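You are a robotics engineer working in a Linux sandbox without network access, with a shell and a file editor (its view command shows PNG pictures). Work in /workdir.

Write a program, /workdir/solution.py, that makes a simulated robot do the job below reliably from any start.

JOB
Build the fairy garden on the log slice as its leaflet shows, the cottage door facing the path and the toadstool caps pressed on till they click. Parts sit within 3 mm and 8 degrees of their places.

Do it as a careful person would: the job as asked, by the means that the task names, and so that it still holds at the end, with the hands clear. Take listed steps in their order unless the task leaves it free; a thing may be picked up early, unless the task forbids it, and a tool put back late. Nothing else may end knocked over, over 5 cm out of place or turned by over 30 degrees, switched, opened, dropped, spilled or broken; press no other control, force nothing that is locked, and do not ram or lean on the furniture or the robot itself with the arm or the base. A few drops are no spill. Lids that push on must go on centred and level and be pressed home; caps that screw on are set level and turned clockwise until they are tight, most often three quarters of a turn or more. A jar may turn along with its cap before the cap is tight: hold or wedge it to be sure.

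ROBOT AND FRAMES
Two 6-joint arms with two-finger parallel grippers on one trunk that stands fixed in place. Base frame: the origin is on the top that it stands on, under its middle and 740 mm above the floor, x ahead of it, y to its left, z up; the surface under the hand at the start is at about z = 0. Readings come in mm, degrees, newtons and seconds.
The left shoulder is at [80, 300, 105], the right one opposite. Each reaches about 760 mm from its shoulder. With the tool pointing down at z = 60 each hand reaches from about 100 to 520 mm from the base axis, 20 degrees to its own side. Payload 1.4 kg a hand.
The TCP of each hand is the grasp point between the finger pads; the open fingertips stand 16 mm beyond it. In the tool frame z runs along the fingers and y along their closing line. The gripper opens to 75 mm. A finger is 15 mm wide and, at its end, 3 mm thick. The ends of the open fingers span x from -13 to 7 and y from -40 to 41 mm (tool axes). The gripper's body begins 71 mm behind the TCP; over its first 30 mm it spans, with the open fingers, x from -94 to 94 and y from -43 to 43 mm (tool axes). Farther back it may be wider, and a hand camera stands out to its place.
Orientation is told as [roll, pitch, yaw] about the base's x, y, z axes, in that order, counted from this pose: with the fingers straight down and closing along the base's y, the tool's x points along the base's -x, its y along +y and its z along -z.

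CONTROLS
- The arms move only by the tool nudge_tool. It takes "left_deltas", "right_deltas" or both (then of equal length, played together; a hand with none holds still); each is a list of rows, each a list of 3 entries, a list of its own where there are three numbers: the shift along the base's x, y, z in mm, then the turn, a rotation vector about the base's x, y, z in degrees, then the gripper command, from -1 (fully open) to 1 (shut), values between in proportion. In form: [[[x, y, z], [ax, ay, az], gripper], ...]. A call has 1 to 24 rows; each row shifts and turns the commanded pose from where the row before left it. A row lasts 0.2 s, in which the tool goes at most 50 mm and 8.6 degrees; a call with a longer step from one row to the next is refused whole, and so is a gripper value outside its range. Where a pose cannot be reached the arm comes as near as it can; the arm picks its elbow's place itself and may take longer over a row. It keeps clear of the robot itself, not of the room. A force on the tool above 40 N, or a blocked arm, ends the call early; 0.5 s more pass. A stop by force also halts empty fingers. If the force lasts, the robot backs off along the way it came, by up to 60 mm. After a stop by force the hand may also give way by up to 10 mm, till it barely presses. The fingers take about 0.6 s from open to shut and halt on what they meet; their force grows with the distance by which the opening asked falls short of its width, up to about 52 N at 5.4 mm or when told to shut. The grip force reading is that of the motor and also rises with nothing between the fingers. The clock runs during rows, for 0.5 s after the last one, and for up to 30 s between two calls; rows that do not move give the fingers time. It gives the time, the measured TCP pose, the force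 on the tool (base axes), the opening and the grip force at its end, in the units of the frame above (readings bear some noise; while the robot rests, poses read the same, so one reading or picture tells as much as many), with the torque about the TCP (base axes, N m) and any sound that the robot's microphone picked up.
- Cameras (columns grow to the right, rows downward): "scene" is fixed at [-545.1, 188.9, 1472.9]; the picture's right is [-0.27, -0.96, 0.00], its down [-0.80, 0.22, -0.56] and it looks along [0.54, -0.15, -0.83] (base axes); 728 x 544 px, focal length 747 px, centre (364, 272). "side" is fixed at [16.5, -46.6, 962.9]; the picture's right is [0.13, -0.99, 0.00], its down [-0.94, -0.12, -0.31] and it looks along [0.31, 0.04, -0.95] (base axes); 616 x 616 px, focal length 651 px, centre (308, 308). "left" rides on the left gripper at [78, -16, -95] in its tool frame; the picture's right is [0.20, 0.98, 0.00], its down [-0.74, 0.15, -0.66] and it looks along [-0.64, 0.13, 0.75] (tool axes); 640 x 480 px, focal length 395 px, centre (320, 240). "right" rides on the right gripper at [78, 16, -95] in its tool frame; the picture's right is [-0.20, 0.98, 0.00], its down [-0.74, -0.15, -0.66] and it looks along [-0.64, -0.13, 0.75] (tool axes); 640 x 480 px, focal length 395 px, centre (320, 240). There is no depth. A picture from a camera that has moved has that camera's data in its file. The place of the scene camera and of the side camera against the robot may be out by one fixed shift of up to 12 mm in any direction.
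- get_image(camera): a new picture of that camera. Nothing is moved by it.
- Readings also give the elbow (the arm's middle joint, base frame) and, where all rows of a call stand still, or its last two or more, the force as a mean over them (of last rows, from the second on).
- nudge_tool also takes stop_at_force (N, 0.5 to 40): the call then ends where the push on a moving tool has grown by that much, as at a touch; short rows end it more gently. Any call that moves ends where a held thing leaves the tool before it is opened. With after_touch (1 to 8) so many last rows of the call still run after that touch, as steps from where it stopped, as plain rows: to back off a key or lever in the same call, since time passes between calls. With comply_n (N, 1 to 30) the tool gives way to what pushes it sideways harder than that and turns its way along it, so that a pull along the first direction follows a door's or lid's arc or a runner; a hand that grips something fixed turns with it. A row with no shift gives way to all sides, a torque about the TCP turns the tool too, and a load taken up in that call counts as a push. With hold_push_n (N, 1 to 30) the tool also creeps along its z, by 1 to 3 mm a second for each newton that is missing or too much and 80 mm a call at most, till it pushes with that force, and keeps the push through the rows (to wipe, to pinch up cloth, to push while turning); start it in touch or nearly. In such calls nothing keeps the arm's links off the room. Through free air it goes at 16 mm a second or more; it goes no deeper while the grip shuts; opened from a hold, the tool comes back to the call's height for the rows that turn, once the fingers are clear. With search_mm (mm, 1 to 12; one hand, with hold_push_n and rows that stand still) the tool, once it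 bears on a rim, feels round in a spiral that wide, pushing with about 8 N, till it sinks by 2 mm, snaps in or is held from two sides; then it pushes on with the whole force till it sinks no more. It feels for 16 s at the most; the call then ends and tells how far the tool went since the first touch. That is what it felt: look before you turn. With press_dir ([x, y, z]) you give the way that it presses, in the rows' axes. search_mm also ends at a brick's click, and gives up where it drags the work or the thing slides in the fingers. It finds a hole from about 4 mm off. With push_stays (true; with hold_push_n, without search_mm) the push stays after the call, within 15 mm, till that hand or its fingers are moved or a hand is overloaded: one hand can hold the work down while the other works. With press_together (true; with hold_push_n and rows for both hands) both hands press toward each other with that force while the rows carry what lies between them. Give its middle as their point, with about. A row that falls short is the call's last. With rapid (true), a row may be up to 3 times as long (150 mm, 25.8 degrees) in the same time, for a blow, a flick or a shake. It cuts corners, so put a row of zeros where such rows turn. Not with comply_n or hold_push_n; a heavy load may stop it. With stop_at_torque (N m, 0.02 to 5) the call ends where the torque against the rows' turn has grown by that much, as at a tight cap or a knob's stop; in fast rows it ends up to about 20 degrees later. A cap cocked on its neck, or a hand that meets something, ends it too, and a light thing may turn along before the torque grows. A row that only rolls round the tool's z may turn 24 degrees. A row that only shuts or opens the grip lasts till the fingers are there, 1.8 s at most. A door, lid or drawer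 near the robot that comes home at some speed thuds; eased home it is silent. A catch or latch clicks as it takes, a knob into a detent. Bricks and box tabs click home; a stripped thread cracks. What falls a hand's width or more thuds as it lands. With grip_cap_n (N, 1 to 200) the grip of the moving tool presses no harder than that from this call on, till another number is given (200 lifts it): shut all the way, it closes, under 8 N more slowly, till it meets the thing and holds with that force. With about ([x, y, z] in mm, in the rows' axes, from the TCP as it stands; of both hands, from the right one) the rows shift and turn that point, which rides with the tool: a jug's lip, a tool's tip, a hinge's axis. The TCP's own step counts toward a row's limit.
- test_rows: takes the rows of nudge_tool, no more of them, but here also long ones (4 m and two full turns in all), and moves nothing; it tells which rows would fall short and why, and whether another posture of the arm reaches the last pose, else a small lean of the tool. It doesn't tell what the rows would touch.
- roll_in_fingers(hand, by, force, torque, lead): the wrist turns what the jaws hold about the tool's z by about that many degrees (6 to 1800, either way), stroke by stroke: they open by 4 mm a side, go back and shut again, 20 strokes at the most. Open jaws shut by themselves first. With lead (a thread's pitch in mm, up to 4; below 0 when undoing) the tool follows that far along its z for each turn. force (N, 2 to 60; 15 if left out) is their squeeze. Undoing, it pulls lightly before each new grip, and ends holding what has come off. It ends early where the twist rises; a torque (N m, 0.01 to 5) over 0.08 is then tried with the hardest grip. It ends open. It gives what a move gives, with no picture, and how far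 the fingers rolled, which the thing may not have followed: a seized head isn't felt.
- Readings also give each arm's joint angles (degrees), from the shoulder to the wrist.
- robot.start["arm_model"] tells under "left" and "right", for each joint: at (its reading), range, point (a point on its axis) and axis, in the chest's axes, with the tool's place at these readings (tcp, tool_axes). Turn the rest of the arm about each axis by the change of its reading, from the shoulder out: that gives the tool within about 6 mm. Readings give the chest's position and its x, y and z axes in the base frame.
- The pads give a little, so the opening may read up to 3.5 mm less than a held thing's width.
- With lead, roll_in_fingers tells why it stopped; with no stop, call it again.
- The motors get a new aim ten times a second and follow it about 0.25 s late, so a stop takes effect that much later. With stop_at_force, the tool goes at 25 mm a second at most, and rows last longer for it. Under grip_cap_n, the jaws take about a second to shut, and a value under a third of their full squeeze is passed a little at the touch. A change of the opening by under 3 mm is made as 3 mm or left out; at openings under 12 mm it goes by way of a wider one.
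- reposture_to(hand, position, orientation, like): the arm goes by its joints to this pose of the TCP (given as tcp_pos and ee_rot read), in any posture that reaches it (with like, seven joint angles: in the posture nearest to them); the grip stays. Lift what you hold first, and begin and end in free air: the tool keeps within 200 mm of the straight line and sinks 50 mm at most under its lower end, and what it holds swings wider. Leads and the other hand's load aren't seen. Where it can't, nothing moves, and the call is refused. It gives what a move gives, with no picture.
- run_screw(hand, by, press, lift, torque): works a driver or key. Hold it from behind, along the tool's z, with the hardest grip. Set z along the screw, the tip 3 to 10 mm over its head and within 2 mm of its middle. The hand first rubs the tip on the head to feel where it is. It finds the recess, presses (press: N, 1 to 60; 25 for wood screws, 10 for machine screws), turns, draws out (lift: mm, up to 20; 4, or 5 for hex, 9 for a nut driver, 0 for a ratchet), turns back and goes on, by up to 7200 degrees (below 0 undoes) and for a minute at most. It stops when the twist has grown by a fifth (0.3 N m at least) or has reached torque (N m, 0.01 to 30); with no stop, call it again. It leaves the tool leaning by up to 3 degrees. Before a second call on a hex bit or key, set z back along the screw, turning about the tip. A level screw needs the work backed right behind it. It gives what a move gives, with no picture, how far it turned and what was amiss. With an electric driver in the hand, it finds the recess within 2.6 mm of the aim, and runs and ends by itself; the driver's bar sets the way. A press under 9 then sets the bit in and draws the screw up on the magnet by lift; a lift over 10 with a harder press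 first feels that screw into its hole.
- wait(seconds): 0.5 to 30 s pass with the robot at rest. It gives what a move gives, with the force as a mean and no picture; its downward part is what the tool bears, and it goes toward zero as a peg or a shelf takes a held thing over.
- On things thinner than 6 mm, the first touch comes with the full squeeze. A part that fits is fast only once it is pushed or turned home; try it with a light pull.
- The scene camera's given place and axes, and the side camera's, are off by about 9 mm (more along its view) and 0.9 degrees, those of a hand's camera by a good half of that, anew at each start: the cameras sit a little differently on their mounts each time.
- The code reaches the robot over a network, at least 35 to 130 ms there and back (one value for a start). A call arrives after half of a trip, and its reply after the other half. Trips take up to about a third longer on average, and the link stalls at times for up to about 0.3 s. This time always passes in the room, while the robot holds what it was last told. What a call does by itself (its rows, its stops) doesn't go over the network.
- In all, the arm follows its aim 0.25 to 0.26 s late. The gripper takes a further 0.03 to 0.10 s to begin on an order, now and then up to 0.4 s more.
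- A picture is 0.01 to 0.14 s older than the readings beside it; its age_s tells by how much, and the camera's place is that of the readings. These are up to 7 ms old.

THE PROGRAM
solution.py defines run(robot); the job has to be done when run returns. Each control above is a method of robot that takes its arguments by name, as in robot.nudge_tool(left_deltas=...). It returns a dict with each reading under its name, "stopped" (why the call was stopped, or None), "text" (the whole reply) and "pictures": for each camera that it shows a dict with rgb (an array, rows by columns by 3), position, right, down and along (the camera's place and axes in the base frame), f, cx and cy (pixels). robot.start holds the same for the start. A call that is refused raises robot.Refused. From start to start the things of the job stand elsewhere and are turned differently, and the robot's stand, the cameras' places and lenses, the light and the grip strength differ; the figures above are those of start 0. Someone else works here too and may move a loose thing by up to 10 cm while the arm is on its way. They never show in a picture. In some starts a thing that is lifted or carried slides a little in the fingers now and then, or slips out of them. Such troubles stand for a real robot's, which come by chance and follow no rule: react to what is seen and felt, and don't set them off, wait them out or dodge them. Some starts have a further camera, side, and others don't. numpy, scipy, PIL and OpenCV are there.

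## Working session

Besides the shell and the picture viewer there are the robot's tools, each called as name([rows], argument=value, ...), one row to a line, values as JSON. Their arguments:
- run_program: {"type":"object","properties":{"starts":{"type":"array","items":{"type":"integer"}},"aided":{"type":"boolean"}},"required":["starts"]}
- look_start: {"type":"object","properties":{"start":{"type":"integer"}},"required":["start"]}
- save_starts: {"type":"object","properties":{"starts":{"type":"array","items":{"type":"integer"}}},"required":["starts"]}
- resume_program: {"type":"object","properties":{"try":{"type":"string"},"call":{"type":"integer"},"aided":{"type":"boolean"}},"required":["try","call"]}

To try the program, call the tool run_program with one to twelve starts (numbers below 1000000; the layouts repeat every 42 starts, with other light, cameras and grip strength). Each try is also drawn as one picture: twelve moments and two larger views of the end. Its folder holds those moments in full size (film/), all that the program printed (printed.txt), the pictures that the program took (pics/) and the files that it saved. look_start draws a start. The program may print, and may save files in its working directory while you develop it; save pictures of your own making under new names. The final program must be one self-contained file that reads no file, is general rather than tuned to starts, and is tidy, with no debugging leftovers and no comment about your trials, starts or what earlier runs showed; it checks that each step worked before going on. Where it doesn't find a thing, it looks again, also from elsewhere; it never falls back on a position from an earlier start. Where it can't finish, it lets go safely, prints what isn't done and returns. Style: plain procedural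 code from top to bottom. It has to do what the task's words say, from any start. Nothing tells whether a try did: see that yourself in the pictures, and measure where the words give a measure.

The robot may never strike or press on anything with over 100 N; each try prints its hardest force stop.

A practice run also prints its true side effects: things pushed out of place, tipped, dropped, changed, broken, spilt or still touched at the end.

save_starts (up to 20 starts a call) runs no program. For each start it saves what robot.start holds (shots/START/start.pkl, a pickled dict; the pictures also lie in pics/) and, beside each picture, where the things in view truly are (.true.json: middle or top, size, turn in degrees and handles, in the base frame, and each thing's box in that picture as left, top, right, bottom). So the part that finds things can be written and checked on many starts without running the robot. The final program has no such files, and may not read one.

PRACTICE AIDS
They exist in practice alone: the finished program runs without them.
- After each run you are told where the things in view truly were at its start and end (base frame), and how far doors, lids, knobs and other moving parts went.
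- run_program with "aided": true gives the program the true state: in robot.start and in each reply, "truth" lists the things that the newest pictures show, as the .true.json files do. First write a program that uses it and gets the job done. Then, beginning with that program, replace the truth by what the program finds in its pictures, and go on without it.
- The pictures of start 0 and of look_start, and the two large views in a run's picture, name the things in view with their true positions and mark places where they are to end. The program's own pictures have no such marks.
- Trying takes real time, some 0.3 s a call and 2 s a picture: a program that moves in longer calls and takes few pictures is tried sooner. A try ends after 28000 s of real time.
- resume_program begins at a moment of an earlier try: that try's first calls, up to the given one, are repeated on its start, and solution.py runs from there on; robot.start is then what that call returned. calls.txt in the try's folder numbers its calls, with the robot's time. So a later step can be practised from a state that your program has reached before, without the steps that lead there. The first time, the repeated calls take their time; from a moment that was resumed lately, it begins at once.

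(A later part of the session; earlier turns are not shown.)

```bash
cd /workdir; cat src/p3.py src/p4.py; head -c 1500 src/p1b.py; tail -n 25 src/p1b.py | cut -c1-160
```

```text
# ---------------------------------------------------------------- fitting a shape to a picture

def project(view, points):
    """Pixels of points that are given in the camera's frame."""
    return points[..., :2] / np.maximum(points[..., 2:], 1) * view["focal"] + view["centre"]


def rays_through(view, pixels):
    return np.concatenate([(pixels - view["centre"]) / view["focal"], np.ones(pixels.shape[:-1] + (1,))], -1)


def bins_at(view, pixels):
    """The colour bins at these pixels. The picture's border counts as hidden, and so does all beyond it."""
    columns, rows = np.moveaxis(np.clip(pixels + 0.5, 0, 2 * view["centre"]).astype(int), -1, 0)
    return view["bins"][rows, columns]


def paint(view, mask, pieces, pose):
    """Marks in the mask where convex pieces show, at this pose in the camera's frame."""
    for corners in pieces:
        points = carry(pose, corners)
        if points[:, 2].min() > 10:
            cv2.fillConvexPoly(mask, cv2.convexHull(project(view, points).round().astype(np.int32)), 1)


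def match_colours(view, shape, pose, others, reach):
    """Slides the shape across the picture, by up to reach mm, to where the colours bear it out best.

    Poses are in the camera's frame. Gives the score (1 at best, 0 for nothing there), the share of the shape that
    is in sight, and the pose."""
    corners = project(view, carry(pose, shape["corners"]))
    step = max(1, np.sqrt(np.ptp(corners, axis=0).prod()) / np.clip(shape["radius"] / 3, 18, 40))
    spans = [np.arange(values.min() - 2 * step, values.max() + 3 * step, step) for values in corners.T]
    pixels = grid(*spans)
    rays = rays_through(view, pixels)
    depth, owner, colour, _ = cast([(shape, pose)], rays)
    other_depth, _, other_colour, _ = cast(others, rays)
    counts = np.bincount(colour[owner == 0], minlength=1)
    inside = (owner == 0) & (depth < other_depth)
    around = cv2.dilate(np.uint8(inside).reshape(len(spans[0]), -1), np.ones((5, 5))).ravel() > 0
    around &= (owner < 0) & (other_colour != counts.argmax())
    if inside.sum() < 5:
        return 0, 0, pose
    weights = np.append(counts[colour[inside]] ** -0.5 / np.sqrt(counts).sum(),
                        np.full(around.sum(), -inside.sum() / counts.sum() / (around.sum() + 1))) / 2
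    colours = np.append(colour[inside], np.full(around.sum(), counts.argmax()))
    pixels = np.concatenate([pixels[inside], pixels[around]])
    scale = carry(pose, [shape["middle"]])[0, 2] / view["focal"]
    slide, span = np.zeros(2), reach / scale
    while True:
        slides = slide + grid(range(-4, 5), range(-4, 5)) * span / 4
        bins = bins_at(view, pixels + slides[:, None])
        scores = LIKENESS[bins, colours] @ weights
        best = np.argmax(scores - 0.04 * (length(slides) * scale / reach) ** 2)
        slide, span = slides[best], span / 4
        if span < max(1.2, step / 2):
            return scores[best], (bins[best] != HIDDEN) @ abs(weights), shifted((*slide * scale, 0)) @ pose


def visible_edges(view, shape, pose, others):
    """Points on the edges that the shape shows: in the camera's frame, as pixels, the ways across, the colours."""
    facing = (shape["sides"] @ (inverse(pose)[:3, 3] - shape["ends"][:, 0])[..., None])[..., 0] > 0
    sharp = (shape["sides"][:, 0] * shape["sides"][:, 1]).sum(1) < 0.8
    ends = carry(pose, shape["ends"][(facing.sum(1) == 1) | (facing.all(1) & sharp)])
    runs = np.diff(project(view, ends), axis=1)[:, 0]
    reached = np.append(0, np.cumsum(np.minimum(length(runs), 600)))
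    stations = np.arange(1, reached[-1], max(2, reached[-1] / 700))
    on = np.searchsorted(reached, stations) - 1
    points = ends[on, 0] + ((stations - reached[on]) / np.diff(reached)[on])[:, None] * (ends[on, 1] - ends[on, 0])
    pixels, across = project(view, points), unit(runs[on]) @ np.array([[0, 1], [-1, 0]])
    rays = rays_through(view, pixels + np.array([0, -1.2, 1.2])[:, None, None] * across)
    depth, owner, colour, normal = (found.reshape((3, len(points)) + found.shape[1:])
                                    for found in cast([(shape, pose)] + others, rays.reshape(-1, 3)))
    hidden = (depth[0] < points[:, 2] - 0.5) | ((owner[1:] > 0) & (depth[1:] < points[:, 2] - 3)).any(0)
    hidden |= (bins_at(view, pixels + np.array([-3, 3])[:, None, None] * across) == HIDDEN).any(0)
    marked = (colour[1] != colour[2]) | (abs(depth[1] - depth[2]) > 6) | ((normal[1] * normal[2]).sum(1) < 0.7)
    keep = ~hidden & marked & (owner[1:] == 0).any(0) & (points[:, 2] > 15)
    return points[keep], pixels[keep], across[keep], colour[1:, keep]


def find_edges(view, pixels, across, colours, radius):
    """How many pixels across each expected edge lies in the picture, and how clear it is there, from 0 to 1."""
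    offsets = np.arange(-round(radius) - 2, round(radius) + 2.1, 0.5)
    places = pixels[:, None] + across[:, None] * offsets[:, None]
    levels = cv2.remap(view["smooth"], np.float32(places), None, cv2.INTER_LINEAR, None, cv2.BORDER_REPLICATE) * 1.0
    change = length(levels[:, 4:] - levels[:, :-4])
    contrast = (change / (levels[:, 4:] + levels[:, :-4] + 40).mean(-1))[:, 1:-1]
    bins = bins_at(view, places)
    agreement = (bins[:, :-6] != HIDDEN) * (bins[:, 6:] != HIDDEN) * 1.0
    for side, colour in zip((bins[:, :-6], bins[:, 6:]), colours[..., None]):
        agreement *= np.where(colour < 0, 1, 0.7 + 0.3 * LIKENESS[side, colour])
    peaks = (change[:, 1:-1] >= change[:, 2:]) & (change[:, 1:-1] >= change[:, :-2])
    scores = peaks * np.minimum(contrast, 0.5) * agreement * np.exp(-0.85 * (offsets[3:-3] / radius) ** 2)
    row, best = np.arange(len(pixels)), scores.argmax(1)
    before, at, after = (change[row, best + shift] for shift in range(3))
    fine = 0.25 * np.clip((before - after) / (before - 2 * at + after - 1e-9), -1, 1)
    return offsets[best + 3] + fine, (scores[row, best] > 0) * np.minimum(contrast[row, best] / 0.15, 1) ** 2


def fit_edges(view, shape, pose, others, pivot, covariance, start, reach):
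    """Fits the shape to the picture's edges, searching from start on and up to reach pixels across.

    The shape is expected at pose, give or take a turn and a shift with this covariance in the pivot's frame."""
    change = twist(inverse(pivot) @ start @ inverse(pose) @ pivot)
    stiffness = np.linalg.inv(covariance)
    fit = {"pose": start, "edges": 0, "count": 0}
    for radius in np.geomspace(reach, 1.8, 5):
        points, pixels, across, colours = visible_edges(view, shape, fit["pose"], others)
        if len(points) < 8:
            return {**fit, "edges": 0}
        offsets, clearness = find_edges(view, pixels, across, colours, radius)
        slopes = np.c_[across, -(across * points[:, :2]).sum(1) / points[:, 2]] * view["focal"] / points[:, 2:]
        levers = carry(inverse(pivot), points) - change[3:]
        jacobian = np.c_[np.radians(np.cross(levers, slopes @ pivot[:3, :3])), slopes @ pivot[:3, :3]]
        step = np.zeros(6)
        for _ in range(3):
            weighted = jacobian.T * clearness / (1 + (3 * (offsets - jacobian @ step) / radius) ** 2)
            step = np.linalg.solve(weighted @ jacobian + stiffness, weighted @ offsets - stiffness @ change)
        change, offsets = change + step, offsets - jacobian @ step
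        fit = {"pose": pivot @ frame(change[:3], change[3:]) @ inverse(pivot) @ pose, "count": len(points),
               "pivot": pivot @ shifted(change[3:]), "information": weighted @ jacobian, "pull": weighted @ offsets,
               "edges": np.mean(np.sqrt(clearness) / (1 + (offsets / 0.9) ** 4)), "change": change}
    return fit


# ---------------------------------------------------------------- the robot's bulk, as balls (x, y, z, radius)

FINGER_BALLS = np.concatenate([
    np.linspace((6.5 - front, front, z, front), (x + back, back, z, back), count) for z, x, front, back, count in (
        (14.3, -6, 1.7, 1.6, 4), (10.5, -10, 2, 1.8, 4), (6, -14, 2.4, 2, 5), (1, -19, 2.8, 2.2, 5),
        (-5, -24, 3.3, 2.5, 5), (-12, -31, 4, 3, 5), (-21, -40, 6, 4, 5), (-32, -52, 9, 5, 5),
        (-45, -67, 12, 7, 5), (-59, -94, 14, 9, 6))])
HAND_BALLS = np.concatenate([np.c_[grid((-80, -55, -32, -8), (-30, 0, 30), [-78]), np.full(12, 16)],
                             np.linspace((-44, 0, -105, 32), (-44, 0, -185, 32), 4)])
CAMERA_BALLS = np.array([(0, 0, -115, 10), (22, 4, -113, 10), (44, 8, -110, 10), (64, 12, -107, 10),
                         (87, 18, -105, 22)])
LINK_BALLS = [np.linspace((0, 0, -85, 48), (10, 0, 0, 50), 3), np.linspace((0, 0, 45, 38), (0, 0, 264, 42), 6),
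              np.linspace((-60, 0, 30, 38), (-60, 0, 245, 40), 6),
              np.array([(0, 0, 40, 36), (-45, 0, 74.5, 34), (-70, 0, 74.5, 38)])]
MAST_BALLS = np.concatenate([np.c_[grid((-17, 17), (-17, 17), (10, 32)), np.full(8, 25)], [(0, 0, 70, 38)],
                             np.linspace((0, 0, 100, 28), (-120, 0, 400, 28), 9)])


def hand_balls(hand, opening):
    """The balls of the fingers and then of the rest of the hand, in the tool's frame."""
    finger = FINGER_BALLS + (0, opening / 2, 0, 0)
    return np.concatenate([finger, finger * (1, -1, 1, 1), CAMERA_BALLS * (1, -SIDE[hand], 1, 1), HAND_BALLS])


def arm_balls(hand, joints, errors, in_hand):
    """Centres and radii of the balls in the hand and then of the links from the wrist down, in the base frame."""
    links = true_links(hand, joints, errors)
    groups = [(links[..., 5, :, :] @ WRIST_TO_TCP, in_hand)]
    groups += [(links[..., index, :, :], LINK_BALLS[index]) for index in (3, 2, 1, 0)]
    return (np.concatenate([carry(pose, balls[:, :3]) for pose, balls in groups], -2),
            np.concatenate([balls[:, 3] for _, balls in groups]))


# ---------------------------------------------------------------- colours

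# Means and spreads of log(red / green), log(blue / green) and log brightness, counted from the table's own.
COLOURS = {
    "table": (0, 0, -0.15, 0.03, 0.03, 0.35), "grey": (0.14, 0.17, -0.65, 0.04, 0.07, 0.4),
    "white": (0.16, 0.12, 0.25, 0.04, 0.05, 0.35), "stone": (0.14, 0.18, 0.15, 0.04, 0.05, 0.25),
    "wood": (0.3, -0.07, 0.25, 0.05, 0.05, 0.35), "rings": (0.3, -0.13, 0.3, 0.06, 0.05, 0.25),
    "bark": (0.28, 0, -0.45, 0.04, 0.06, 0.5), "dark": (0.43, -0.27, -0.8, 0.1, 0.18, 0.45),
    "leaf": (0.06, -0.55, -0.55, 0.12, 0.22, 0.45), "cream": (0.19, -0.01, 0.15, 0.035, 0.045, 0.4),
    "shade": (0.24, -0.05, -0.55, 0.035, 0.055, 0.35), "blue": (-0.2, 0.55, -0.5, 0.2, 0.15, 0.4),
    "yellow": (0.27, -0.48, 0.05, 0.05, 0.12, 0.35), "brown": (0.48, -0.02, -0.35, 0.05, 0.04, 0.35),
    "orange": (0.71, -0.2, -0.4, 0.09, 0.09, 0.35), "red": (0.95, 0.07, -0.25, 0.28, 0.08, 0.45),
    "black": (0.18, 0.12, -0.8, 0.1, 0.1, 0.3), "green": (-0.28, -0.22, -0.4, 0.16, 0.12, 0.35),
}
COLOUR_NAMES = list(COLOURS)
RAGGED = ("bark", "rings", "leaf")
BIN_LOW, BIN_STEP, BIN_COUNTS = np.array([-0.6, -0.9, -2]), np.array([0.025, 0.025, 0.25]), np.array([76, 64, 12])


def likeness_table():
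    """For each bin of colour space and each colour, from -1 (unlike) to 1 (as like as any other colour)."""
    values = np.array(list(COLOURS.values()))
    bins = BIN_LOW + BIN_STEP * (grid(*map(range, BIN_COUNTS)) + BIN_LOW, BIN_STEP, BIN_COUNTS = np.array([-0.6, -0.9, -2]), np.array([0.025, 0.025, 0.25]), np.array([76, 64, 12])


def likeness_table():
    """For each bin of colour space and each colour, from -1 (unlike) to 1 (as like as any other colour)."""
    values = np.array(list(COLOURS.values()))
    bins = BIN_LOW + BIN_STEP * (grid(*map(range, BIN_COUNTS)) + 0.5)
    unlikeness = (((bins[:, None] - values[:, :3]) / values[:, 3:]) ** 2).sum(-1) / 2
    excess = unlikeness - np.minimum(unlikeness.min(1, keepdims=True), 4)
    return np.vstack([np.clip(2 - excess / 1.5, -1, 1), np.zeros(len(values))]).astype(np.float32)


LIKENESS = likeness_table()
HIDDEN = len(LIKENESS) - 1


def colour_bins(smooth):
    """Each pixel's bin of colour space. The green table stands in for a grey card."""
    logs = np.log(smooth + 6.0, dtype=np.float32)
    features = logs @ np.float32([[1, 0, 1 / 3], [-1, -1, 1 / 3], [0, 1, 1 / 3]])
    few = features[::5, ::5].reshape(-1, 3)
    table = few[(abs(few[:, :2] + 0.25) < 0.2).all(1) & (few[:, :2].sum(1) < -0.25) & (few[:, 2] > 3.6)]
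    table = np.median(np.vstack([table, np.tile((-0.13, -0.21, 4.7), (150, 1))]), 0)
    steps = np.clip((features - np.float32(table + BIN_LOW)) / np.float32(BIN_STEP), 0, BIN_COUNTS - 1).astype(np.uint16)
    return steps @ np.uint16([BIN_COUNTS[1] * BIN_COUNTS[2], BIN_COUNTS[2], 1])
```

```bash
cd /workdir; cat src/p5.py
```

```text
# ---------------------------------------------------------------- views, and what they tell of the arms

GOOD_FIT = 0.25


def joints_now(job, hand):
    turn = Rotation.from_euler("xyz", job["reply"][hand + "_ee_rot"], degrees=True).as_rotvec(degrees=True)
    return solve_joints(hand, frame(turn, job["reply"][hand + "_tcp_pos"]) @ DOWN)


def opening_now(job, hand):
    return job["reply"][hand + "_grip_width"]


def tool_now(job, hand):
    return true_tool(hand, joints_now(job, hand), job["errors"][hand])


def view_of(rgb, focal):
    smooth = cv2.GaussianBlur(rgb, (0, 0), 0.6)
    centre = (np.array(rgb.shape[1::-1]) - 1) / 2
    return {"smooth": smooth, "bins": colour_bins(smooth), "focal": focal, "centre": centre}


def take_view(job, hand):
    """A new picture from a hand's camera, once the arm has stopped swinging, with the camera's pose."""
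    for _ in range(5):
        joints = joints_now(job, hand)
        job["reply"] = job["robot"].wait(seconds=0.5)
        if abs(joints_now(job, hand) - joints).max() < 0.2:
            break
    picture = job["robot"].get_image(camera=hand)["pictures"][hand]
    joints = joints_now(job, hand)
    view = {**view_of(picture["rgb"], picture["f"]), "hand": hand, "joints": joints,
            "camera": true_camera(hand, joints, job["errors"][hand]), "opening": opening_now(job, hand),
            "other joints": joints_now(job, OTHER[hand])}
    job["views"].append(view)
    return view


def hide_robot(job, view):
    """Marks the pixels that show the robot or what it holds, and the picture's border, as hidden."""
    hand, other = view["hand"], OTHER[view["hand"]]
    mask = np.ones(view["bins"].shape, np.uint8)
    mask[3:round(0.85 * len(mask)), 3:-3] = 0
    tool = inverse(true_mount(hand, job["errors"][hand]))
    paint(view, mask, [corners for _, corners in finger_pieces(view["opening"], 62)], tool)
    if job["load"] and job["load"]["hand"] == hand:
        paint(view, mask, SHAPES[job["load"]["kind"]]["pieces"], tool @ job["load"]["pose"])
    for centres, radii in (arm_balls(hand, view["joints"], job["errors"][hand], np.zeros((0, 4))),
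                           arm_balls(other, view["other joints"], job["errors"][other], hand_balls(other, 75)),
                           (MAST_BALLS[:, :3], MAST_BALLS[:, 3])):
        for centre, radius in zip(carry(inverse(view["camera"]), centres), radii):
            if centre[2] > 2 * radius:
                pixel = project(view, centre).astype(int).tolist()
                cv2.circle(mask, pixel, int(radius * view["focal"] / centre[2]), 1, -1)
    view["bins"][mask > 0] = HIDDEN
    return view


def look(job, hand):
    return hide_robot(job, take_view(job, hand))


def find_mount(job, hand):
    """Finds how the camera sits on its hand, from the open fingers in the mean of its pictures."""
    views = [view for view in job["views"] if view["hand"] == hand]
    view = view_of(np.uint8(np.mean([view["smooth"] for view in views], 0)), views[0]["focal"])
    view["bins"][round(0.8 * len(view["bins"])):] = HIDDEN
    pieces = finger_pieces(np.mean([view["opening"] for view in views]), 42)
    shape = solid([placed(piece, inverse(CAMERA_MOUNT[hand])) for piece in pieces])
    starts = [match_colours(view, shape, shifted(depth * Z), [], 20)[2] for depth in range(-15, 16, 5)]
    covariance = np.diag([0.3, 0.3, 0.3, 6, 6, 6]) ** 2
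    fits = [fit_edges(view, shape, np.eye(4), [], np.eye(4), covariance, start, 8) for start in starts]
    fit = max(fits, key=lambda fit: fit["edges"])
    say("mount", hand, twist(inverse(fit["pose"])), fit["edges"], fit["count"])
    if fit["edges"] < 0.3:
        raise Setback("the " + hand + " fingers weren't found in their camera's pictures")
    job["errors"][hand][MOUNT] = job["usual errors"][hand][MOUNT] = twist(inverse(fit["pose"]))


def sighting_slopes(job, view, thing, pivot):
    """How a thing's pose in a view, about the pivot, depends on the arms' errors and the landmarks' places."""
    hand, errors = view["hand"], job["errors"][view["hand"]]
    if "slopes" not in view:
        cameras = np.array([true_camera(hand, view["joints"], errors + change) for change in 0.01 * np.eye(24)])
        view["slopes"] = twist(inverse(true_camera(hand, view["joints"], errors)) @ cameras).T / 0.01
    slopes = np.zeros((6, 48 + 3 * len(job["landmarks"])))
    slopes[:, 24 * HANDS.index(hand):][:, :24] = -adjoint(inverse(pivot)) @ view["slopes"]
    slopes[2:5, 48 + 3 * thing["number"]:][:, :3] = np.eye(3)
    return slopes


def sighting_noise(pivot):
    """What the model of the arm leaves unexplained in a single view, in degrees and mm."""
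    return np.repeat([0.2, 0.5 + 0.0015 * length(pivot[:3, 3])], 3)


def add_sighting(job, view, thing, fit):
    noise = sighting_noise(fit["pivot"])
    strengths, ways = np.linalg.eigh(fit["information"] * np.outer(noise, noise))
    strengths = np.maximum(strengths, 1e-6)
    weights = np.sqrt(strengths / (1 + strengths))
    root = weights[:, None] * ways.T / noise
    job["sightings"].append({
        "hand": view["hand"], "joints": view["joints"], "thing": thing, "root": root,
        "before": inverse(fit["pivot"]), "after": inverse(fit["pose"]) @ fit["pivot"],
        "offset": weights / strengths * (ways.T @ (fit["pull"] * noise)),
        "slopes": root @ sighting_slopes(job, view, thing, fit["pivot"])})
    adjust(job)


def misfits_of(job):
    """How far each sighting is from what the arms' errors and the landmarks' places imply, in units of its noise."""
    misfits = np.zeros((len(job["sightings"]), 6))
    for hand in HANDS:
        rows = [row for row, sighting in enumerate(job["sightings"]) if sighting["hand"] == hand]
        if rows:
            joints, before, after, roots, offsets = (np.array([job["sightings"][row][key] for row in rows])
                                                     for key in ("joints", "before", "after", "root", "offset"))
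            poses = np.array([job["sightings"][row]["thing"]["pose"] for row in rows])
            changes = twist(before @ inverse(true_camera(hand, joints, job["errors"][hand])) @ poses @ after)
            misfits[rows] = (roots @ changes[..., None])[..., 0] - offsets
    return misfits


def adjust(job):
    """Brings the arms' errors and the landmarks' places into line with all sightings."""
    count = len(job["landmarks"])
    stiffness = np.concatenate([ERROR_SPREAD] * 2 + [thing["doubt"] for thing in job["landmarks"]]) ** -2.0
    slopes = np.zeros((6 * len(job["sightings"]), len(stiffness)))
    for row, sighting in enumerate(job["sightings"]):
        slopes[6 * row:6 * row + 6, :sighting["slopes"].shape[1]] = sighting["slopes"]
    for _ in range(4):
        misfits = misfits_of(job)
        weighted = slopes.T * np.repeat(1 / (1 + (misfits ** 2).sum(1) / 12), 6)
        job["covariance"] = np.linalg.inv(weighted @ slopes + np.diag(stiffness))
        strayed = np.append([job["errors"][hand] - job["usual errors"][hand] for hand in HANDS], np.zeros(3 * count))
        step = -job["covariance"] @ (weighted @ misfits.ravel() + stiffness * strayed)
        for hand, change in zip(HANDS, step[:48].reshape(2, -1)):
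            job["errors"][hand] += change
        turns, shifts = np.split(step[48:].reshape(-1, 3), [1], 1)
        middles = np.reshape([middle_of(thing) for thing in job["landmarks"]], (-1, 3))
        for thing, move in zip(job["landmarks"], frame(turns * Z, middles + shifts @ [X, Y]) @ shifted(-middles)):
            thing["pose"] = move @ thing["pose"]
        if abs(slopes @ step).max(initial=0) < 1:
            break
    for hand in HANDS:
        views = [view for view in job["views"] if view["hand"] == hand]
        joints = np.reshape([view["joints"] for view in views], (-1, 6))
        for view, camera in zip(views, true_camera(hand, joints, job["errors"][hand])):
            view["camera"] = camera


# ---------------------------------------------------------------- things

def middle_of(thing):
    return carry(thing["pose"], [SHAPES[thing["kind"]]["middle"]])[0]


def things_of(job, kind):
    return [thing for thing in job["things"] if thing["kind"] == kind]


def place_on(thing, x, y, z, turn):
    return thing["pose"] @ frame(turn * Z, (x, y, z))


def add_thing(job, kind, pose, doubt):
    """Enters a thing at rest, doubt mm from this pose. It remains a landmark also after it has left its place."""
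    thing = {"kind": kind, "pose": pose, "number": len(job["landmarks"]), "doubt": (5, doubt, doubt)}
    job["landmarks"].append(thing)
    job["things"].append(thing)
    adjust(job)
    return thing


def forget(job, thing):
    job["things"] = [other for other in job["things"] if other is not thing]


def scene_for(job, view, thing):
    """The other things that lie near the line of sight to this one, in the camera's frame."""
    shape, back, scene = SHAPES[thing["kind"]], inverse(view["camera"]), []
    way = unit(middle_of(thing) - view["camera"][:3, 3])
    for other in job["things"]:
        aside = length(np.cross(way, middle_of(other) - view["camera"][:3, 3]))
        if other is not thing and aside < shape["radius"] + SHAPES[other["kind"]]["radius"]:
            scene.append((SHAPES[other["kind"]], back @ other["pose"]))
    return scene


def view_worth(view, kind, pose):
    """How well a view would show such a thing: the share of it that is in the picture, and less from afar."""
    points = carry(inverse(view["camera"]) @ pose, SHAPES[kind]["skin"][::10])
    if points[:, 2].min() < 30:
        return 0
    return np.mean(bins_at(view, project(view, points)) != HIDDEN) ** 2 * 300 / points[:, 2].mean()


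def best_views(job, kind, pose, count):
    worth = np.array([view_worth(view, kind, pose) for view in job["views"]])
    return [job["views"][index] for index in np.argsort(-worth)[:count] if worth[index] > 0.12]


def measure(view, kind, pose, others, pivot, covariance):
    """Fits a kind's shape near its expected pose. The fit's quality is high where edges and colours both agree."""
    shape = SHAPES[kind]
    spreads = np.sqrt(np.diag(covariance))
    start = match_colours(view, shape, pose, others, 2 + 3 * spreads[3:].max())[2]
    slack = (1 + np.radians(spreads[:3].max()) * shape["radius"]) * view["focal"] / pivot[2, 3]
    fit = fit_edges(view, shape, pose, others, pivot, covariance, start, np.clip(1.5 * slack, 3, 9))
    score, share, _ = match_colours(view, shape, fit["pose"], others, 0.01)
    return {**fit, "share": share, "quality": fit["edges"] * score / (share + 0.02)}


def sight(job, view, thing):
    """Measures a thing at rest in a view, as far around its expected pose as that is in doubt."""
    back = inverse(view["camera"])
    pivot = back @ shifted(middle_of(thing))
    slopes = sighting_slopes(job, view, thing, pivot)
    covariance = slopes @ job["covariance"] @ slopes.T + np.diag(2 * sighting_noise(pivot)) ** 2
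    return measure(view, thing["kind"], back @ thing["pose"], scene_for(job, view, thing), pivot, covariance)


def mean_quality(fits):
    return sum(fit["quality"] * fit["share"] for fit in fits) / (sum(fit["share"] for fit in fits) + 0.15)


# ---------------------------------------------------------------- finding things

CELL = 5
MAP_X, MAP_Y = np.arange(-250, 900, CELL), np.arange(-850, 851, CELL)
CELLS = grid(MAP_X, MAP_Y, [0])


def bins_of(view, points):
    """The colour bins that a view has for points in the base frame."""
    return bins_at(view, project(view, carry(inverse(view["camera"]), points)))


def covered_by(view, things):
    mask = np.zeros(view["bins"].shape, np.uint8)
    for thing in things:
        paint(view, mask, SHAPES[thing["kind"]]["pieces"], inverse(view["camera"]) @ thing["pose"])
    return mask


def ground_levels(job):
    """For each cell of the map, the height that a loose thing would rest on."""
    levels = np.zeros(len(CELLS))
    for thing in job["things"]:
        if thing["kind"] in TOPS:
            outline = SHAPES[thing["kind"]]["faces"][0]
            local = carry(inverse(thing["pose"]), CELLS + Z)
            levels[(local @ outline[:, :3].T + outline[:, 3] < 0).all(1)] = TOPS[thing["kind"]]
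    return levels


def likely_spots(job, kind, count):
    """The places where the kind's colour stands out most in a patch of its size, apart from known things."""
    shape, colour = SHAPES[kind], COLOUR_NAMES.index(KINDS[kind][0])
    ground = CELLS + np.outer(ground_levels(job), Z)
    known = [thing for thing in job["things"] if kind in TOPS or thing["kind"] not in TOPS]
    bins = np.array([bins_of({**view, "bins": np.where(covered_by(view, known), HIDDEN, view["bins"])},
                             ground + min(shape["middle"][2] + 5, 36) * Z) for view in job["views"]])
    seen = bins != HIDDEN
    share = np.float32((LIKENESS[bins, colour] + seen).sum(0) / (2 * seen.sum(0) + 1)).reshape(len(MAP_X), -1)
    size = np.sqrt(np.ptp(shape["corners"][:, :2], axis=0).prod()) / 3 / CELL
    blobs = cv2.GaussianBlur(share, (0, 0), size) - cv2.GaussianBlur(share, (0, 0), 2.5 * size)
    peaks = np.flatnonzero((blobs >= cv2.dilate(blobs, np.ones((2 * int(size) + 5,) * 2))) & (blobs > 0.04))
    return ground[peaks[np.argsort(-blobs.ravel()[peaks])][:count]]


def rest_poses(kind, spot, step):
    """The ways in which such a thing may rest with its middle over a spot on a level surface."""
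    shape, (_, period, rests) = SHAPES[kind], KINDS[kind]
    poses = []
    for rest in rests:
        turns = np.arange(0, period if rest in (UPRIGHT, UPSIDE_DOWN) else 360, step)
        foot = (*carry(frame(rest), [shape["middle"]])[0, :2], carry(frame(rest), shape["corners"])[:, 2].min())
        poses.extend(shifted(spot) @ turned(Z, turns) @ frame(rest, np.negative(foot)))
    return poses


def level_to(view, matched, pose):
    """The pose moved level so that the camera sees it where it was matched."""
    eye, target = view["camera"][:3, 3], (view["camera"] @ matched)[:3, 3]
    return shifted(eye + (target - eye) * (pose[2, 3] - eye[2]) / (target[2] - eye[2]) - pose[:3, 3]) @ pose


def upright_bonus(pose):
    return 0.06 * (pose[2, 2] > 0.99)


def rank_poses(job, kind, poses, reach):
    """The best score and the poses that the colours bear out best: all are tried in one view, a few in others too."""
    totals, shares = np.zeros(len(poses)), np.full(len(poses), 0.1)
    chosen, poses = range(len(poses)), list(poses)
    for number, view in enumerate(best_views(job, kind, poses[0], 4)):
        others = scene_for(job, view, {"kind": kind, "pose": poses[0]})
        for index in chosen:
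            pose = inverse(view["camera"]) @ poses[index]
            score, share, matched = match_colours(view, SHAPES[kind], pose, others, reach)
            totals[index] += score
            shares[index] += share
            if number == 0:
                poses[index] = level_to(view, matched, poses[index])
        chosen = sorted(chosen, key=lambda index: -totals[index] / shares[index] - upright_bonus(poses[index]))[:12]
    return totals[chosen[0]] / shares[chosen[0]], [poses[index] for index in chosen]


def choose_pose(job, kind, poses):
    """Lets the edges decide between the first few poses that differ clearly."""
    distinct = []
    for pose in poses:
        if all(length(twist(inverse(other) @ pose)[:3]) > 40 for other in distinct):
            distinct.append(pose)
    if len(distinct) == 1 or kind == "slice":
        return distinct[0]
    views, marks = best_views(job, kind, poses[0], 3), []
    for pose in distinct[:5]:
        thing, covariance = {"kind": kind, "pose": pose}, np.diag([0.3, 0.3, 6, 3, 3, 0.7]) ** 2
        marks.append(upright_bonus(pose) + mean_quality([
            measure(view, kind, inverse(view["camera"]) @ pose, scene_for(job, view, thing),
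                    inverse(view["camera"]) @ shifted(middle_of(thing)), covariance) for view in views]))
    say("choose", np.array(marks), [twist(p)[:3].round().tolist() for p in distinct[:5]])
    return distinct[np.argmax(marks)]


def confirm(job, kind, pose):
    """Enters a thing near this pose, if its shape fits in the views that should show it."""
    known = {key: list(job[key]) for key in ("landmarks", "things", "sightings")}
    thing, fits = add_thing(job, kind, pose, 15), []
    for view in best_views(job, kind, pose, 8):
        fits.append(sight(job, view, thing))
        if fits[-1]["quality"] > GOOD_FIT and fits[-1]["share"] > 0.35:
            add_sighting(job, view, thing, fits[-1])
    say("confirm", kind, middle_of(thing), mean_quality(fits), np.array([f["quality"] for f in fits]))
    if mean_quality(fits) < GOOD_FIT:
        job.update(known)
        adjust(job)


def vacant(job, kind, pose):
    """Whether such a thing could be here without running into the mast or a known thing."""
    middle = middle_of({"kind": kind, "pose": pose})
    inner = (middle + carry(pose, SHAPES[kind]["skin"][::10])) / 2
    for thing in job["things"]:
        faces = SHAPES[thing["kind"]]["faces"]
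        heights = faces[..., :3] @ carry(inverse(thing["pose"]), inner).T + faces[..., 3:]
        if (heights < 0).all(1).any(0).mean() > 0.3 or length(middle - middle_of(thing)) < 10:
            return False
    return length(middle[:2]) > 60


def lacking(job, kind):
    return COUNTS[kind] - len(things_of(job, kind)) - bool(job["load"] and job["load"]["kind"] == kind)


def identify(job, kind, groups, reach):
    """Tries groups of poses, one group to a place, and enters the things of the kind that turn out to be there."""
    ranked = sorted((rank_poses(job, kind, poses, reach) for poses in groups), key=lambda pair: -pair[0])
    say(kind, [(round(float(s), 2), *p[0][:2, 3].round().tolist()) for s, p in ranked])
    for score, poses in ranked:
        if score > 0.35 and lacking(job, kind) and vacant(job, kind, poses[0]):
            confirm(job, kind, choose_pose(job, kind, poses))


def search(job, kinds):
    """Looks in the present views for the things that are lacking, first in the holes that take them."""
    for kind in kinds:
        if lacking(job, kind):
            sockets = [[place_on(thing, *socket)] for thing in job["things"]
                       for socket in SOCKETS.get(thing["kind"], {}).get(kind, [])]
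            identify(job, kind, sockets, 5)
        if lacking(job, kind):
            spots = likely_spots(job, kind, lacking(job, kind) + 5)
            groups = [rest_poses(kind, spot, 6 if kind in TOPS else 15) for spot in spots]
            identify(job, kind, groups, max(18, 0.42 * SHAPES[kind]["radius"]))


def leaflet_heights(job, cells, standing):
    """How high the cells can be taken where the leaflet, the nearest broad thing, leans away from the slice."""
    _, labels, sizes, _ = cv2.connectedComponentsWithStats(np.uint8(standing))
    offsets = (cells - middle_of(things_of(job, "slice")[0]))[..., :2]
    broad = offsets[standing & (sizes[labels, cv2.CC_STAT_AREA] > 300)]
    nearest = length(broad).min(initial=1e3)
    depths = offsets @ unit(broad[length(broad) < nearest + 15].sum(0)) - nearest
    return np.where((length(offsets) < nearest + 150) & (depths > -10), 50 + depths / 0.3, np.inf)


def map_clutter(job):
    """Points on all else that stands about: columns as high as they hide the bare table from every view."""
    cells = CELLS.reshape(len(MAP_X), -1, 3)[::2, ::2]
    views = []
    for view in job["views"]:
        bare = np.uint8(cv2.blur(LIKENESS[view["bins"], COLOUR_NAMES.index("table")], (5, 5)) > 0.3)
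        bare |= cv2.dilate(covered_by(view, job["things"]), np.ones((9, 9))) & (view["bins"] != HIDDEN)
        bare = cv2.morphologyEx(bare, cv2.MORPH_OPEN, np.ones((7, 7)))
        views.append({**view, "bins": np.where(view["bins"] == HIDDEN, HIDDEN, bare)})
    bins = np.array([bins_of(view, cells) for view in views])
    job["bare cells"] = cells[cv2.erode(np.uint8((bins == 1).any(0)), np.ones((9, 9))) > 0]
    from_feet = np.min([length(cells - SHOULDER[hand] * (1, 1, 0)) for hand in HANDS], 0)
    standing, layers = (bins == 0).any(0) & (from_feet > 130) & (length(cells) > 80), []
    limits = np.minimum(270 + np.maximum(from_feet - 330, 0), leaflet_heights(job, cells, standing))
    for height in range(5, 500, 10):
        standing &= height < limits
        standing[standing] = np.all([bins_of(view, cells[standing] + height * Z) != 1 for view in views], 0)
        layers.append(standing.copy())
    layers = np.array(layers)
    level, row, column = np.nonzero(layers & ~binary_erosion(layers, border_value=1))
    job["clutter"] = cells[row, column] + np.outer(5 + 10 * level, Z)
```

```bash
cd /workdir; cat src/p6.py src/sv_only.py src/dev.py
```

```text
# ---------------------------------------------------------------- moving

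PARK = np.array([-20, -35, 95, 80, 90, 0.0])
JOINT_LEVERS = np.array([7, 7, 6, 4.5, 3.5, 2])
SPHERE = np.unique(unit(grid(*[(-3, -1, 1, 3)] * 3)).round(6), axis=0)


def nudge(job, hand, steps):
    """Plays steps of the tool, each a turn and a shift in the base's axes, and gives the reply's text."""
    grip = float(np.clip(1 - job["asked opening"][hand] / 37.5, -1, 1))
    rows = [[step[3:].tolist(), step[:3].tolist(), grip] for step in np.asarray(steps, float)]
    try:
        reply = job["reply"] = job["robot"].nudge_tool(**{hand + "_deltas": rows})
    except job["robot"].Refused as refusal:
        raise Setback(f"a move was refused: {refusal}")
    if reply["stopped"] or any("out of reach" in key for key in reply):
        raise Setback(f"a move of the {hand} hand ended early: {reply['stopped'] or 'out of reach'}")
    return reply["text"]


def set_opening(job, hand, opening):
    job["asked opening"][hand] = opening
    nudge(job, hand, np.zeros((4, 6)))


def steps_through(hand, joints):
    tools = read_tool(hand, joints)
    return np.c_[twist(tools[1:] @ inverse(tools[:-1]))[:, :3], np.diff(tools[:, :3, 3], axis=0)]


def glide(job, hand, goal, stride=45):
    """Moves along a straight line of the joints, easing in and out, by at most stride mm to a row."""
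    start = joints_now(job, hand)
    if joint_room(goal) < 0:
        raise Setback(f"a pose is out of the {hand} arm's reach")
    steps = steps_through(hand, np.linspace(start, goal, 31))
    rows = 48 * max(length(steps[:, :3]).max() / 8.2, length(steps[:, 3:]).max() / stride)
    legs = int(rows / 22) + 1
    shares = (1 - np.cos(np.linspace(0, np.pi, int(rows / legs) + 3))) / 2
    for leg in range(legs):
        nudge(job, hand, steps_through(hand, start + np.outer((leg + shares) / legs, goal - start)))


def move_tool(job, hand, tool, stride=12):
    glide(job, hand, joints_for(hand, tool, job["errors"][hand]), stride)


def obstacles_for(job, hand, but=None):
    """A tree of points on everything that the arm has to keep clear of, with the other arm parked."""
    other = OTHER[hand]
    centres, radii = arm_balls(other, PARK, job["errors"][other], hand_balls(other, 75)[::2])
    balls = np.concatenate([np.c_[centres, radii], MAST_BALLS])
    shells = (balls[:, None, :3] + balls[:, None, 3:] * SPHERE).reshape(-1, 3)
    skins = [carry(thing["pose"], SHAPES[thing["kind"]]["skin"]) for thing in job["things"] if thing is not but]
    return cKDTree(np.concatenate([shells, job["clutter"], *skins]), balanced_tree=False)


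def gaps_of(job, hand, joints, in_hand, obstacles):
    """The arm's balls, and how far each stays from the table, the obstacles and the lower arm, up to 45 mm."""
    centres, radii = arm_balls(hand, joints, job["errors"][hand], in_hand)
    gaps = np.minimum(centres[..., 2] + 2 - radii, 45)
    for chosen in (radii < 15, radii >= 15):
        distances = obstacles.query(centres[..., chosen, :], distance_upper_bound=45 + radii[chosen].max())[0]
        gaps[..., chosen] = np.minimum(gaps[..., chosen], distances - radii[chosen])
    count = len(in_hand)
    own = length(centres[..., :count, None, :] - centres[..., None, -9:, :]) - radii[-9:]
    gaps[..., :count] = np.minimum(gaps[..., :count], own.min(-1) - radii[:count])
    return centres[..., :-3, :], radii[:-3], gaps[..., :-3]


def balls_in_hand(job, hand):
    """The balls of the hand as it is now, with those of its load."""
    balls = hand_balls(hand, opening_now(job, hand))
    if job["load"] and job["load"]["hand"] == hand:
        skin = SHAPES[job["load"]["kind"]]["skin"]
        points = carry(job["load"]["pose"], skin[::len(skin) // 40])
        balls = np.concatenate([balls, np.c_[points, np.full(len(points), 4)]])
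    return balls


def robot_allows(job, hand, path):
    """Asks the robot whether it can follow this path of the joints without meeting itself."""
    count = 24 // (len(path) - 1)
    joints = [path[:1]] + [np.linspace(first, second, count + 1)[1:] for first, second in zip(path, path[1:])]
    rows = [[step[3:].tolist(), step[:3].tolist(), -1] for step in steps_through(hand, np.concatenate(joints))]
    try:
        text = job["robot"].test_rows(**{hand + "_deltas": rows})["text"]
    except job["robot"].Refused:
        return False
    if "fall short" in text: say("veto", hand, path, text)
    return "fall short" not in text


def way_points(job, hand, ends):
    """Postures that a path may pass through: the two ends, raised and folded versions of them, and mixtures."""
    raised = solve_joints(hand, shifted(np.outer((25, 55, 100), Z))[:, None] @ read_tool(hand, ends)).reshape(-1, 6)
    folded = np.where([0, 1, 1, 1, 1, 0], PARK, ends)
    stops = np.concatenate([ends, raised, np.linspace(ends, folded, 5)[1:].reshape(-1, 6)])
    stops = stops[np.append([True, True], joint_room(stops[2:]) > 3)]
    pairs = stops[job["random"].integers(len(stops), size=(2, 60))]
    mixed = pairs[0] + job["random"].random((60, 6)) * (pairs[1] - pairs[0]) + job["random"].normal(0, 6, (60, 6))
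    return np.concatenate([stops, mixed[joint_room(mixed) > 3]])


def find_path(job, hand, goal):
    """The shortest path through way points that keeps 20 mm clear, or at least gains room from its ends on."""
    obstacles, in_hand = obstacles_for(job, hand), balls_in_hand(job, hand)
    stops = way_points(job, hand, np.array([joints_now(job, hand), goal]))
    end_centres, _, end_gaps = gaps_of(job, hand, stops[:2], in_hand, obstacles)

    def free(joints):
        centres, _, gaps = gaps_of(job, hand, joints, in_hand, obstacles)
        needed = np.minimum((end_gaps[:, None] - 2 + 0.15 * length(centres - end_centres[:, None])).min(0), 20)
        return (gaps > needed).all(1)

    stops = stops[free(stops)]
    spans = length((stops[:, None] - stops) * JOINT_LEVERS)
    costs, cleared = spans + 250, set()
    for _ in range(200):
        before = dijkstra(costs, indices=0, return_predecessors=True)[1]
        route = [1]
        while route[0] > 0:
            route.insert(0, before[route[0]])
        if route[0] < 0:
            break
        for count, leg in enumerate(zip(route, route[1:]), 2):
            line = np.linspace(*stops[list(leg)], int(spans[leg] / 12) + 4)
            if leg not in cleared and not (free(line[2::4]).all() and free(line).all()
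                                           and robot_allows(job, hand, stops[route[:count]])):
                costs[leg] = costs[leg[::-1]] = np.inf
                break
            cleared.add(leg)
        else:
            return stops[route[1:]]
    raise Setback(f"the {hand} arm found no free way")


def travel(job, hand, goal):
    """Takes an arm round all obstacles to a posture, after parking the other arm."""
    for arm, posture in ((OTHER[hand], PARK), (hand, goal)):
        if abs(joints_now(job, arm) - posture).max() > (8 if arm != hand else 0.5):
            path = find_path(job, arm, posture)
            say("travel", arm, path.round())
            for stop in path:
                glide(job, arm, stop)


def look_at(job, hands, point, distance, side=Z):
    """Takes a view of a point from a new posture, at about this distance and from about this side."""
    angles = job["random"].uniform((-180, -40, -45), (180, 40, 45), (1500, 3)).T
    ranges = distance * job["random"].uniform(0.85, 1.25, 1500)
    spots = carry(CAMERA_MOUNT["left"], np.outer(ranges, (0, -0.28, 0.96))) * (1, 0, 1)
    tools = frame(np.outer(angles[0], Z), point) @ turned(X, angles[1]) @ turned(Y, angles[2]) @ DOWN @ shifted(-spots)
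    options = []
    for hand in hands:
        joints = joints_for(hand, tools, job["errors"][hand])
        able = joint_room(joints) > 6
        joints, eyes = joints[able], (tools[able] @ CAMERA_MOUNT[hand])[:, :3, 3]
        earlier = np.array([PARK] + [view["joints"] for view in job["views"] if view["hand"] == hand])
        costs = angle_between(eyes - point, side) / 25 + length((joints - joints_now(job, hand)) * JOINT_LEVERS) / 500
        costs += 4 * np.exp(-length((joints[:, None] - earlier) * JOINT_LEVERS).min(1) / 200)
        order = np.argsort(costs)[:150]
        obstacles = obstacles_for(job, hand)
        gaps = gaps_of(job, hand, joints[order], balls_in_hand(job, hand), obstacles)[2].min(1)
        sight_lines = point + unit(eyes[order] - point) * np.linspace(60, 0.8 * distance, 8)[:, None, None]
        costs[order] += 3 * (obstacles.query(sight_lines, distance_upper_bound=12)[0] < 12).any(0)
        options += [(costs[index], hand, joints[index]) for index in order[gaps > 28]]
    if not options:
        raise Setback("no camera can be brought near the place to look at")
    _, hand, joints = min(options, key=lambda option: option[0])
    travel(job, hand, joints)
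    return look(job, hand)


# ---------------------------------------------------------------- choosing grasps

# The grips of each kind: height on its axis, turn of the closing line, width, and how far the fingertips go beyond.
GRIPS = {"cottage": [(49, turn, width, 12) for turn, width in ((0, 44), (90, 50), (180, 44), (270, 50))],
         "roof": [(23, 0, 54.6, 12), (12, 90, 66.8, 3)], "pot": [(28, 0, 16.5, 12)], "stem": [(30, 0, 16, 12)],
         "cap": [(6.5, 0, 32, 4.5)], "lantern": [(68, 0, 15.5, 12)],
         "fence": [(33, 90, 52, 12), (36, 0, 6.8, 12)], "arch": [(53, 90, 52, 12), (76, 0, 10, 7)]}
FINGERTIP = 16
FINGER_ROOM = 14
HOVER = 42


def turns_of(kind, pose):
    """The poses in which a thing looks the same as in this one."""
    return pose @ turned(Z, np.arange(0, 360, KINDS[kind][1]))


def best_tool(job, hand, tools, width, obstacles):
    """The best of these tool poses to come down to and to leave upward again, after its cost."""
    joints = joints_for(hand, shifted(np.outer((0, 14, HOVER), Z))[:, None] @ tools, job["errors"][hand])
    room = joint_room(joints).min(0)
    able = np.flatnonzero((room > 3) & (abs(tools[:, 2, 1]) < 0.12) & (np.ptp(joints, axis=0).max(1) < 35))
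    if not len(able):
        return np.inf, None
    in_hand = hand_balls(hand, min(width + FINGER_ROOM, 75))
    _, radii, gaps = gaps_of(job, hand, joints[:, able], in_hand, obstacles)
    margins = 2 + 0.045 * np.hypot(in_hand[:, 0], in_hand[:, 2] - FINGERTIP)
    ratios = gaps.min(0) / np.pad(margins, (0, len(radii) - len(margins)), constant_values=12)
    costs = np.where(ratios.min(1) > 1, np.exp(2 - 2 * ratios) @ radii / 12, np.inf) + 2 * np.exp(-room[able] / 8)
    sight_lines = carry(tools[able], np.linspace((3, 0, 16), CAMERA_MOUNT[hand][:3, 3], 12))
    costs += 2 * (obstacles.query(sight_lines[:, 2:], distance_upper_bound=6)[0] < 6).any(1)
    for shunned in job["shunned"][hand]:
        costs += 2 * np.exp(-length(joints[0, able] - shunned) / 25)
    return costs.min(), tools[able[costs.argmin()]]


def holds_for(kind, poses):
    """Tool poses in a thing's frame that come from above at all these poses of it, the least leaning first."""
    holds = []
    for height, turn, width, deepest in GRIPS[kind]:
        leaning = frame(turn * Z, height * Z) @ turned(Y, np.arange(-180, 180, 3.0)) @ DOWN
        costs, bites = np.full(len(leaning), 1.0 * (width > 60)), np.full(len(leaning), 1.0 * deepest)
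        for pose in poses:
            tools = turns_of(kind, pose)[:, None] @ leaning
            tools = tools[tools[..., 2, 2].argmin(0), range(len(leaning))]
            leans = np.degrees(np.arctan2(-tools[:, 2, 0], -tools[:, 2, 2]))
            costs += np.where(abs(leans) < 67, ((leans - 7) / 35) ** 2, np.inf)
            above = tools[:, 2, 3] - carry(pose, SHAPES[kind]["corners"])[:, 2].min()
            bites = np.minimum(bites, (above - 0.8 - 7 * abs(tools[:, 2, 0])) / np.maximum(-tools[:, 2, 2], 0.1))
        holds += [(cost + (deepest - bite) / 8, hold @ shifted((bite - FINGERTIP) * Z), width)
                  for cost, bite, hold in zip(costs, bites, leaning) if cost < np.inf]
    return sorted(holds, key=lambda hold: hold[0])


def plan_grasp(job, thing, start, goal, ceiling=np.inf):
    """The cheapest grasp with which one hand could take a thing from start to goal; none unless under the ceiling."""
    kind, best = thing["kind"], {"cost": ceiling}
    obstacles = {hand: obstacles_for(job, hand, thing) for hand in HANDS}
    for lean_cost, hold, width in holds_for(kind, (start, goal)):
        for hand in HANDS:
            cost, tools = lean_cost, []
            for pose in (start, goal):
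                if cost < best["cost"] - 0.3:
                    more, tool = best_tool(job, hand, turns_of(kind, pose) @ hold, width, obstacles[hand])
                    cost, tools = cost + more, tools + [tool]
            if len(tools) == 2 and cost < best["cost"]:
                best = {"cost": cost, "hand": hand, "hold": hold, "width": width, "tool": tools[0], "goal": goal}
    return best


def free_spots(job, thing, goal, count):
    """Bare places on the table with room around them, handy for the arms that are nearest to the thing and goal."""
    cells = job["bare cells"]
    room = obstacles_for(job, "left", thing).query(cells + 20 * Z, distance_upper_bound=130)[0]
    costs = np.where(room > 55, job["random"].normal(0, 15, len(cells)) - 2 * np.minimum(room, 130), np.inf)
    for pose in (thing["pose"], goal):
        shoulder = min(SHOULDER.values(), key=lambda shoulder: length(shoulder - pose[:3, 3]))
        costs += np.maximum(abs(length((cells - shoulder)[:, :2]) - 330), 50)
    for _ in range(count):
        spot = cells[costs.argmin()]
        costs[length(cells - spot) < 110] = np.inf
        yield spot


def plan_move(job, thing, goal):
    """A grasp that takes a thing to the goal or, where that is awkward, to a stop from which it goes better."""
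    kind, start = thing["kind"], thing["pose"]
    best = plan_grasp(job, thing, start, goal)
    total = best["cost"] - 3
    for spot in free_spots(job, thing, goal, 3 * (total > 1.5)):
        stops = rest_poses(kind, spot, 45)
        stops = [stop for stop in stops if stop[2, 2] > 0.99 and start[2, 2] > -0.5] or stops
        stops += [stop for stop in rest_poses(kind, spot, 45) if start[2, 2] < 0.9 and abs(stop[2, 2]) < 0.2
                  and abs(stop[2, :3] @ start[2, :3]) > 0.9]
        for stop in stops:
            second = plan_grasp(job, thing, stop, goal, total - 1)
            if "hand" in second:
                first = plan_grasp(job, thing, start, stop, total - second["cost"])
                if "hand" in first:
                    best, total = first, first["cost"] + second["cost"] - 1
    if "hand" not in best:
        raise Setback(f"no grasp was found for the {kind}")
    return best
SURVEY = np.array([(-10, -40, 90, 85, 75, 80), (-45, -35, 90, 85, 90, 90), (-50, -25, 95, 85, 35, 110),
                   (-110, -30, 95, 85, 50, 110), (-60, -40, 95, 85, 80, 105), (20, -35, 85, 85, 85, 95),
                   (30, -40, 90, 85, 100, 110), (45, -35, 90, 85, 75, 95), (60, -35, 95, 85, 65, 105),
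                   (85, -40, 90, 85, 90, 95), (-20, -35, 90, 85, 105, -95)])
def read_pose(reply, hand):
    turn = Rotation.from_euler("xyz", reply[hand + "_ee_rot"], degrees=True).as_rotvec(degrees=True)
    return frame(turn, reply[hand + "_tcp_pos"]) @ DOWN
def raised(hand, joints):
    place = read_tool(hand, joints)[:3, 3]
    return np.append(solve_joints(hand, frame(-SIDE[hand] * joints[0] * Z, (*place[:2], 315)) @ turned(Y, -38) @ DOWN)[:5], joints[5])
def go(job, hand, goal):
    start = solve_joints(hand, read_pose(job["reply"], hand))
    T = read_tool(hand, np.linspace(start, goal, 50)); d = twist(inverse(T[:-1]) @ T[1:])
    n = int(max(length(d[:, :3]).max() * 49 / 7.5, length(d[:, 3:]).max() * 49 / 35)) + 1
    T = read_tool(hand, np.linspace(start, goal, n + 1))
    rows = [[s.tolist(), t.tolist(), -1] for s, t in zip(np.diff(T[:, :3, 3], axis=0), twist(T[1:] @ inverse(T[:-1]))[:, :3])] + [[[0, 0, 0], [0, 0, 0], -1]]
    while rows:
        job["reply"] = r = job["robot"].nudge_tool(**{hand + "_deltas": rows[:24]}); rows = rows[24:]
        if r["stopped"] or any("reach" in k for k in r): say(hand, goal, r["text"][:300])
def run(robot):
    job = {"robot": robot, "reply": robot.start}
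    for hand in HANDS:
        go(job, hand, raised(hand, solve_joints(hand, read_pose(job["reply"], hand))))
        go(job, hand, np.array([-10, -35, 95, 80, 90, 0.]))
    for hand in HANDS:
        for joints in SURVEY:
            go(job, hand, joints); robot.get_image(camera=hand)
        go(job, hand, np.array([-20, -35, 95, 80, 90, 0.]))


# ---- development wrapper
import pickle, time, traceback
class Logged:
    def __init__(self, robot):
        self.robot, self.log, self.Refused = robot, [], robot.Refused
        self.start = {k: v for k, v in robot.start.items() if k != "truth"}
    def __getattr__(self, name):
        def call(**kw):
            try:
                r = getattr(self.robot, name)(**kw)
            except self.Refused as e:
                self.log.append((name, kw, str(e))); raise
            self.log.append((name, kw, {**r, "pictures": {c: {k: v for k, v in p.items() if k != "rgb"} for c, p in r.get("pictures", {}).items()}}))
            NOW[:] = [r.get("time_s", NOW[0]), len(self.log)]
            return {k: v for k, v in r.items() if k != "truth"}
        return call
NOW = [0, 0]
def say(*a):
    with open("say.txt", "a") as f:
        print("%d %.0fs" % (NOW[1], NOW[0]), *[np.round(x, 2).tolist() if isinstance(x, (np.ndarray, float, np.floating)) else x for x in a], file=f)
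plain_run = run
def run(robot):
    logged = Logged(robot)
    try:
        plain_run(logged)
    except Exception:
        say(traceback.format_exc()); print(traceback.format_exc()[-600:])
    say("cpu", time.process_time())
    pickle.dump(({**robot.start, "pictures": {}}, logged.log), open("log.pkl", "wb"))
```

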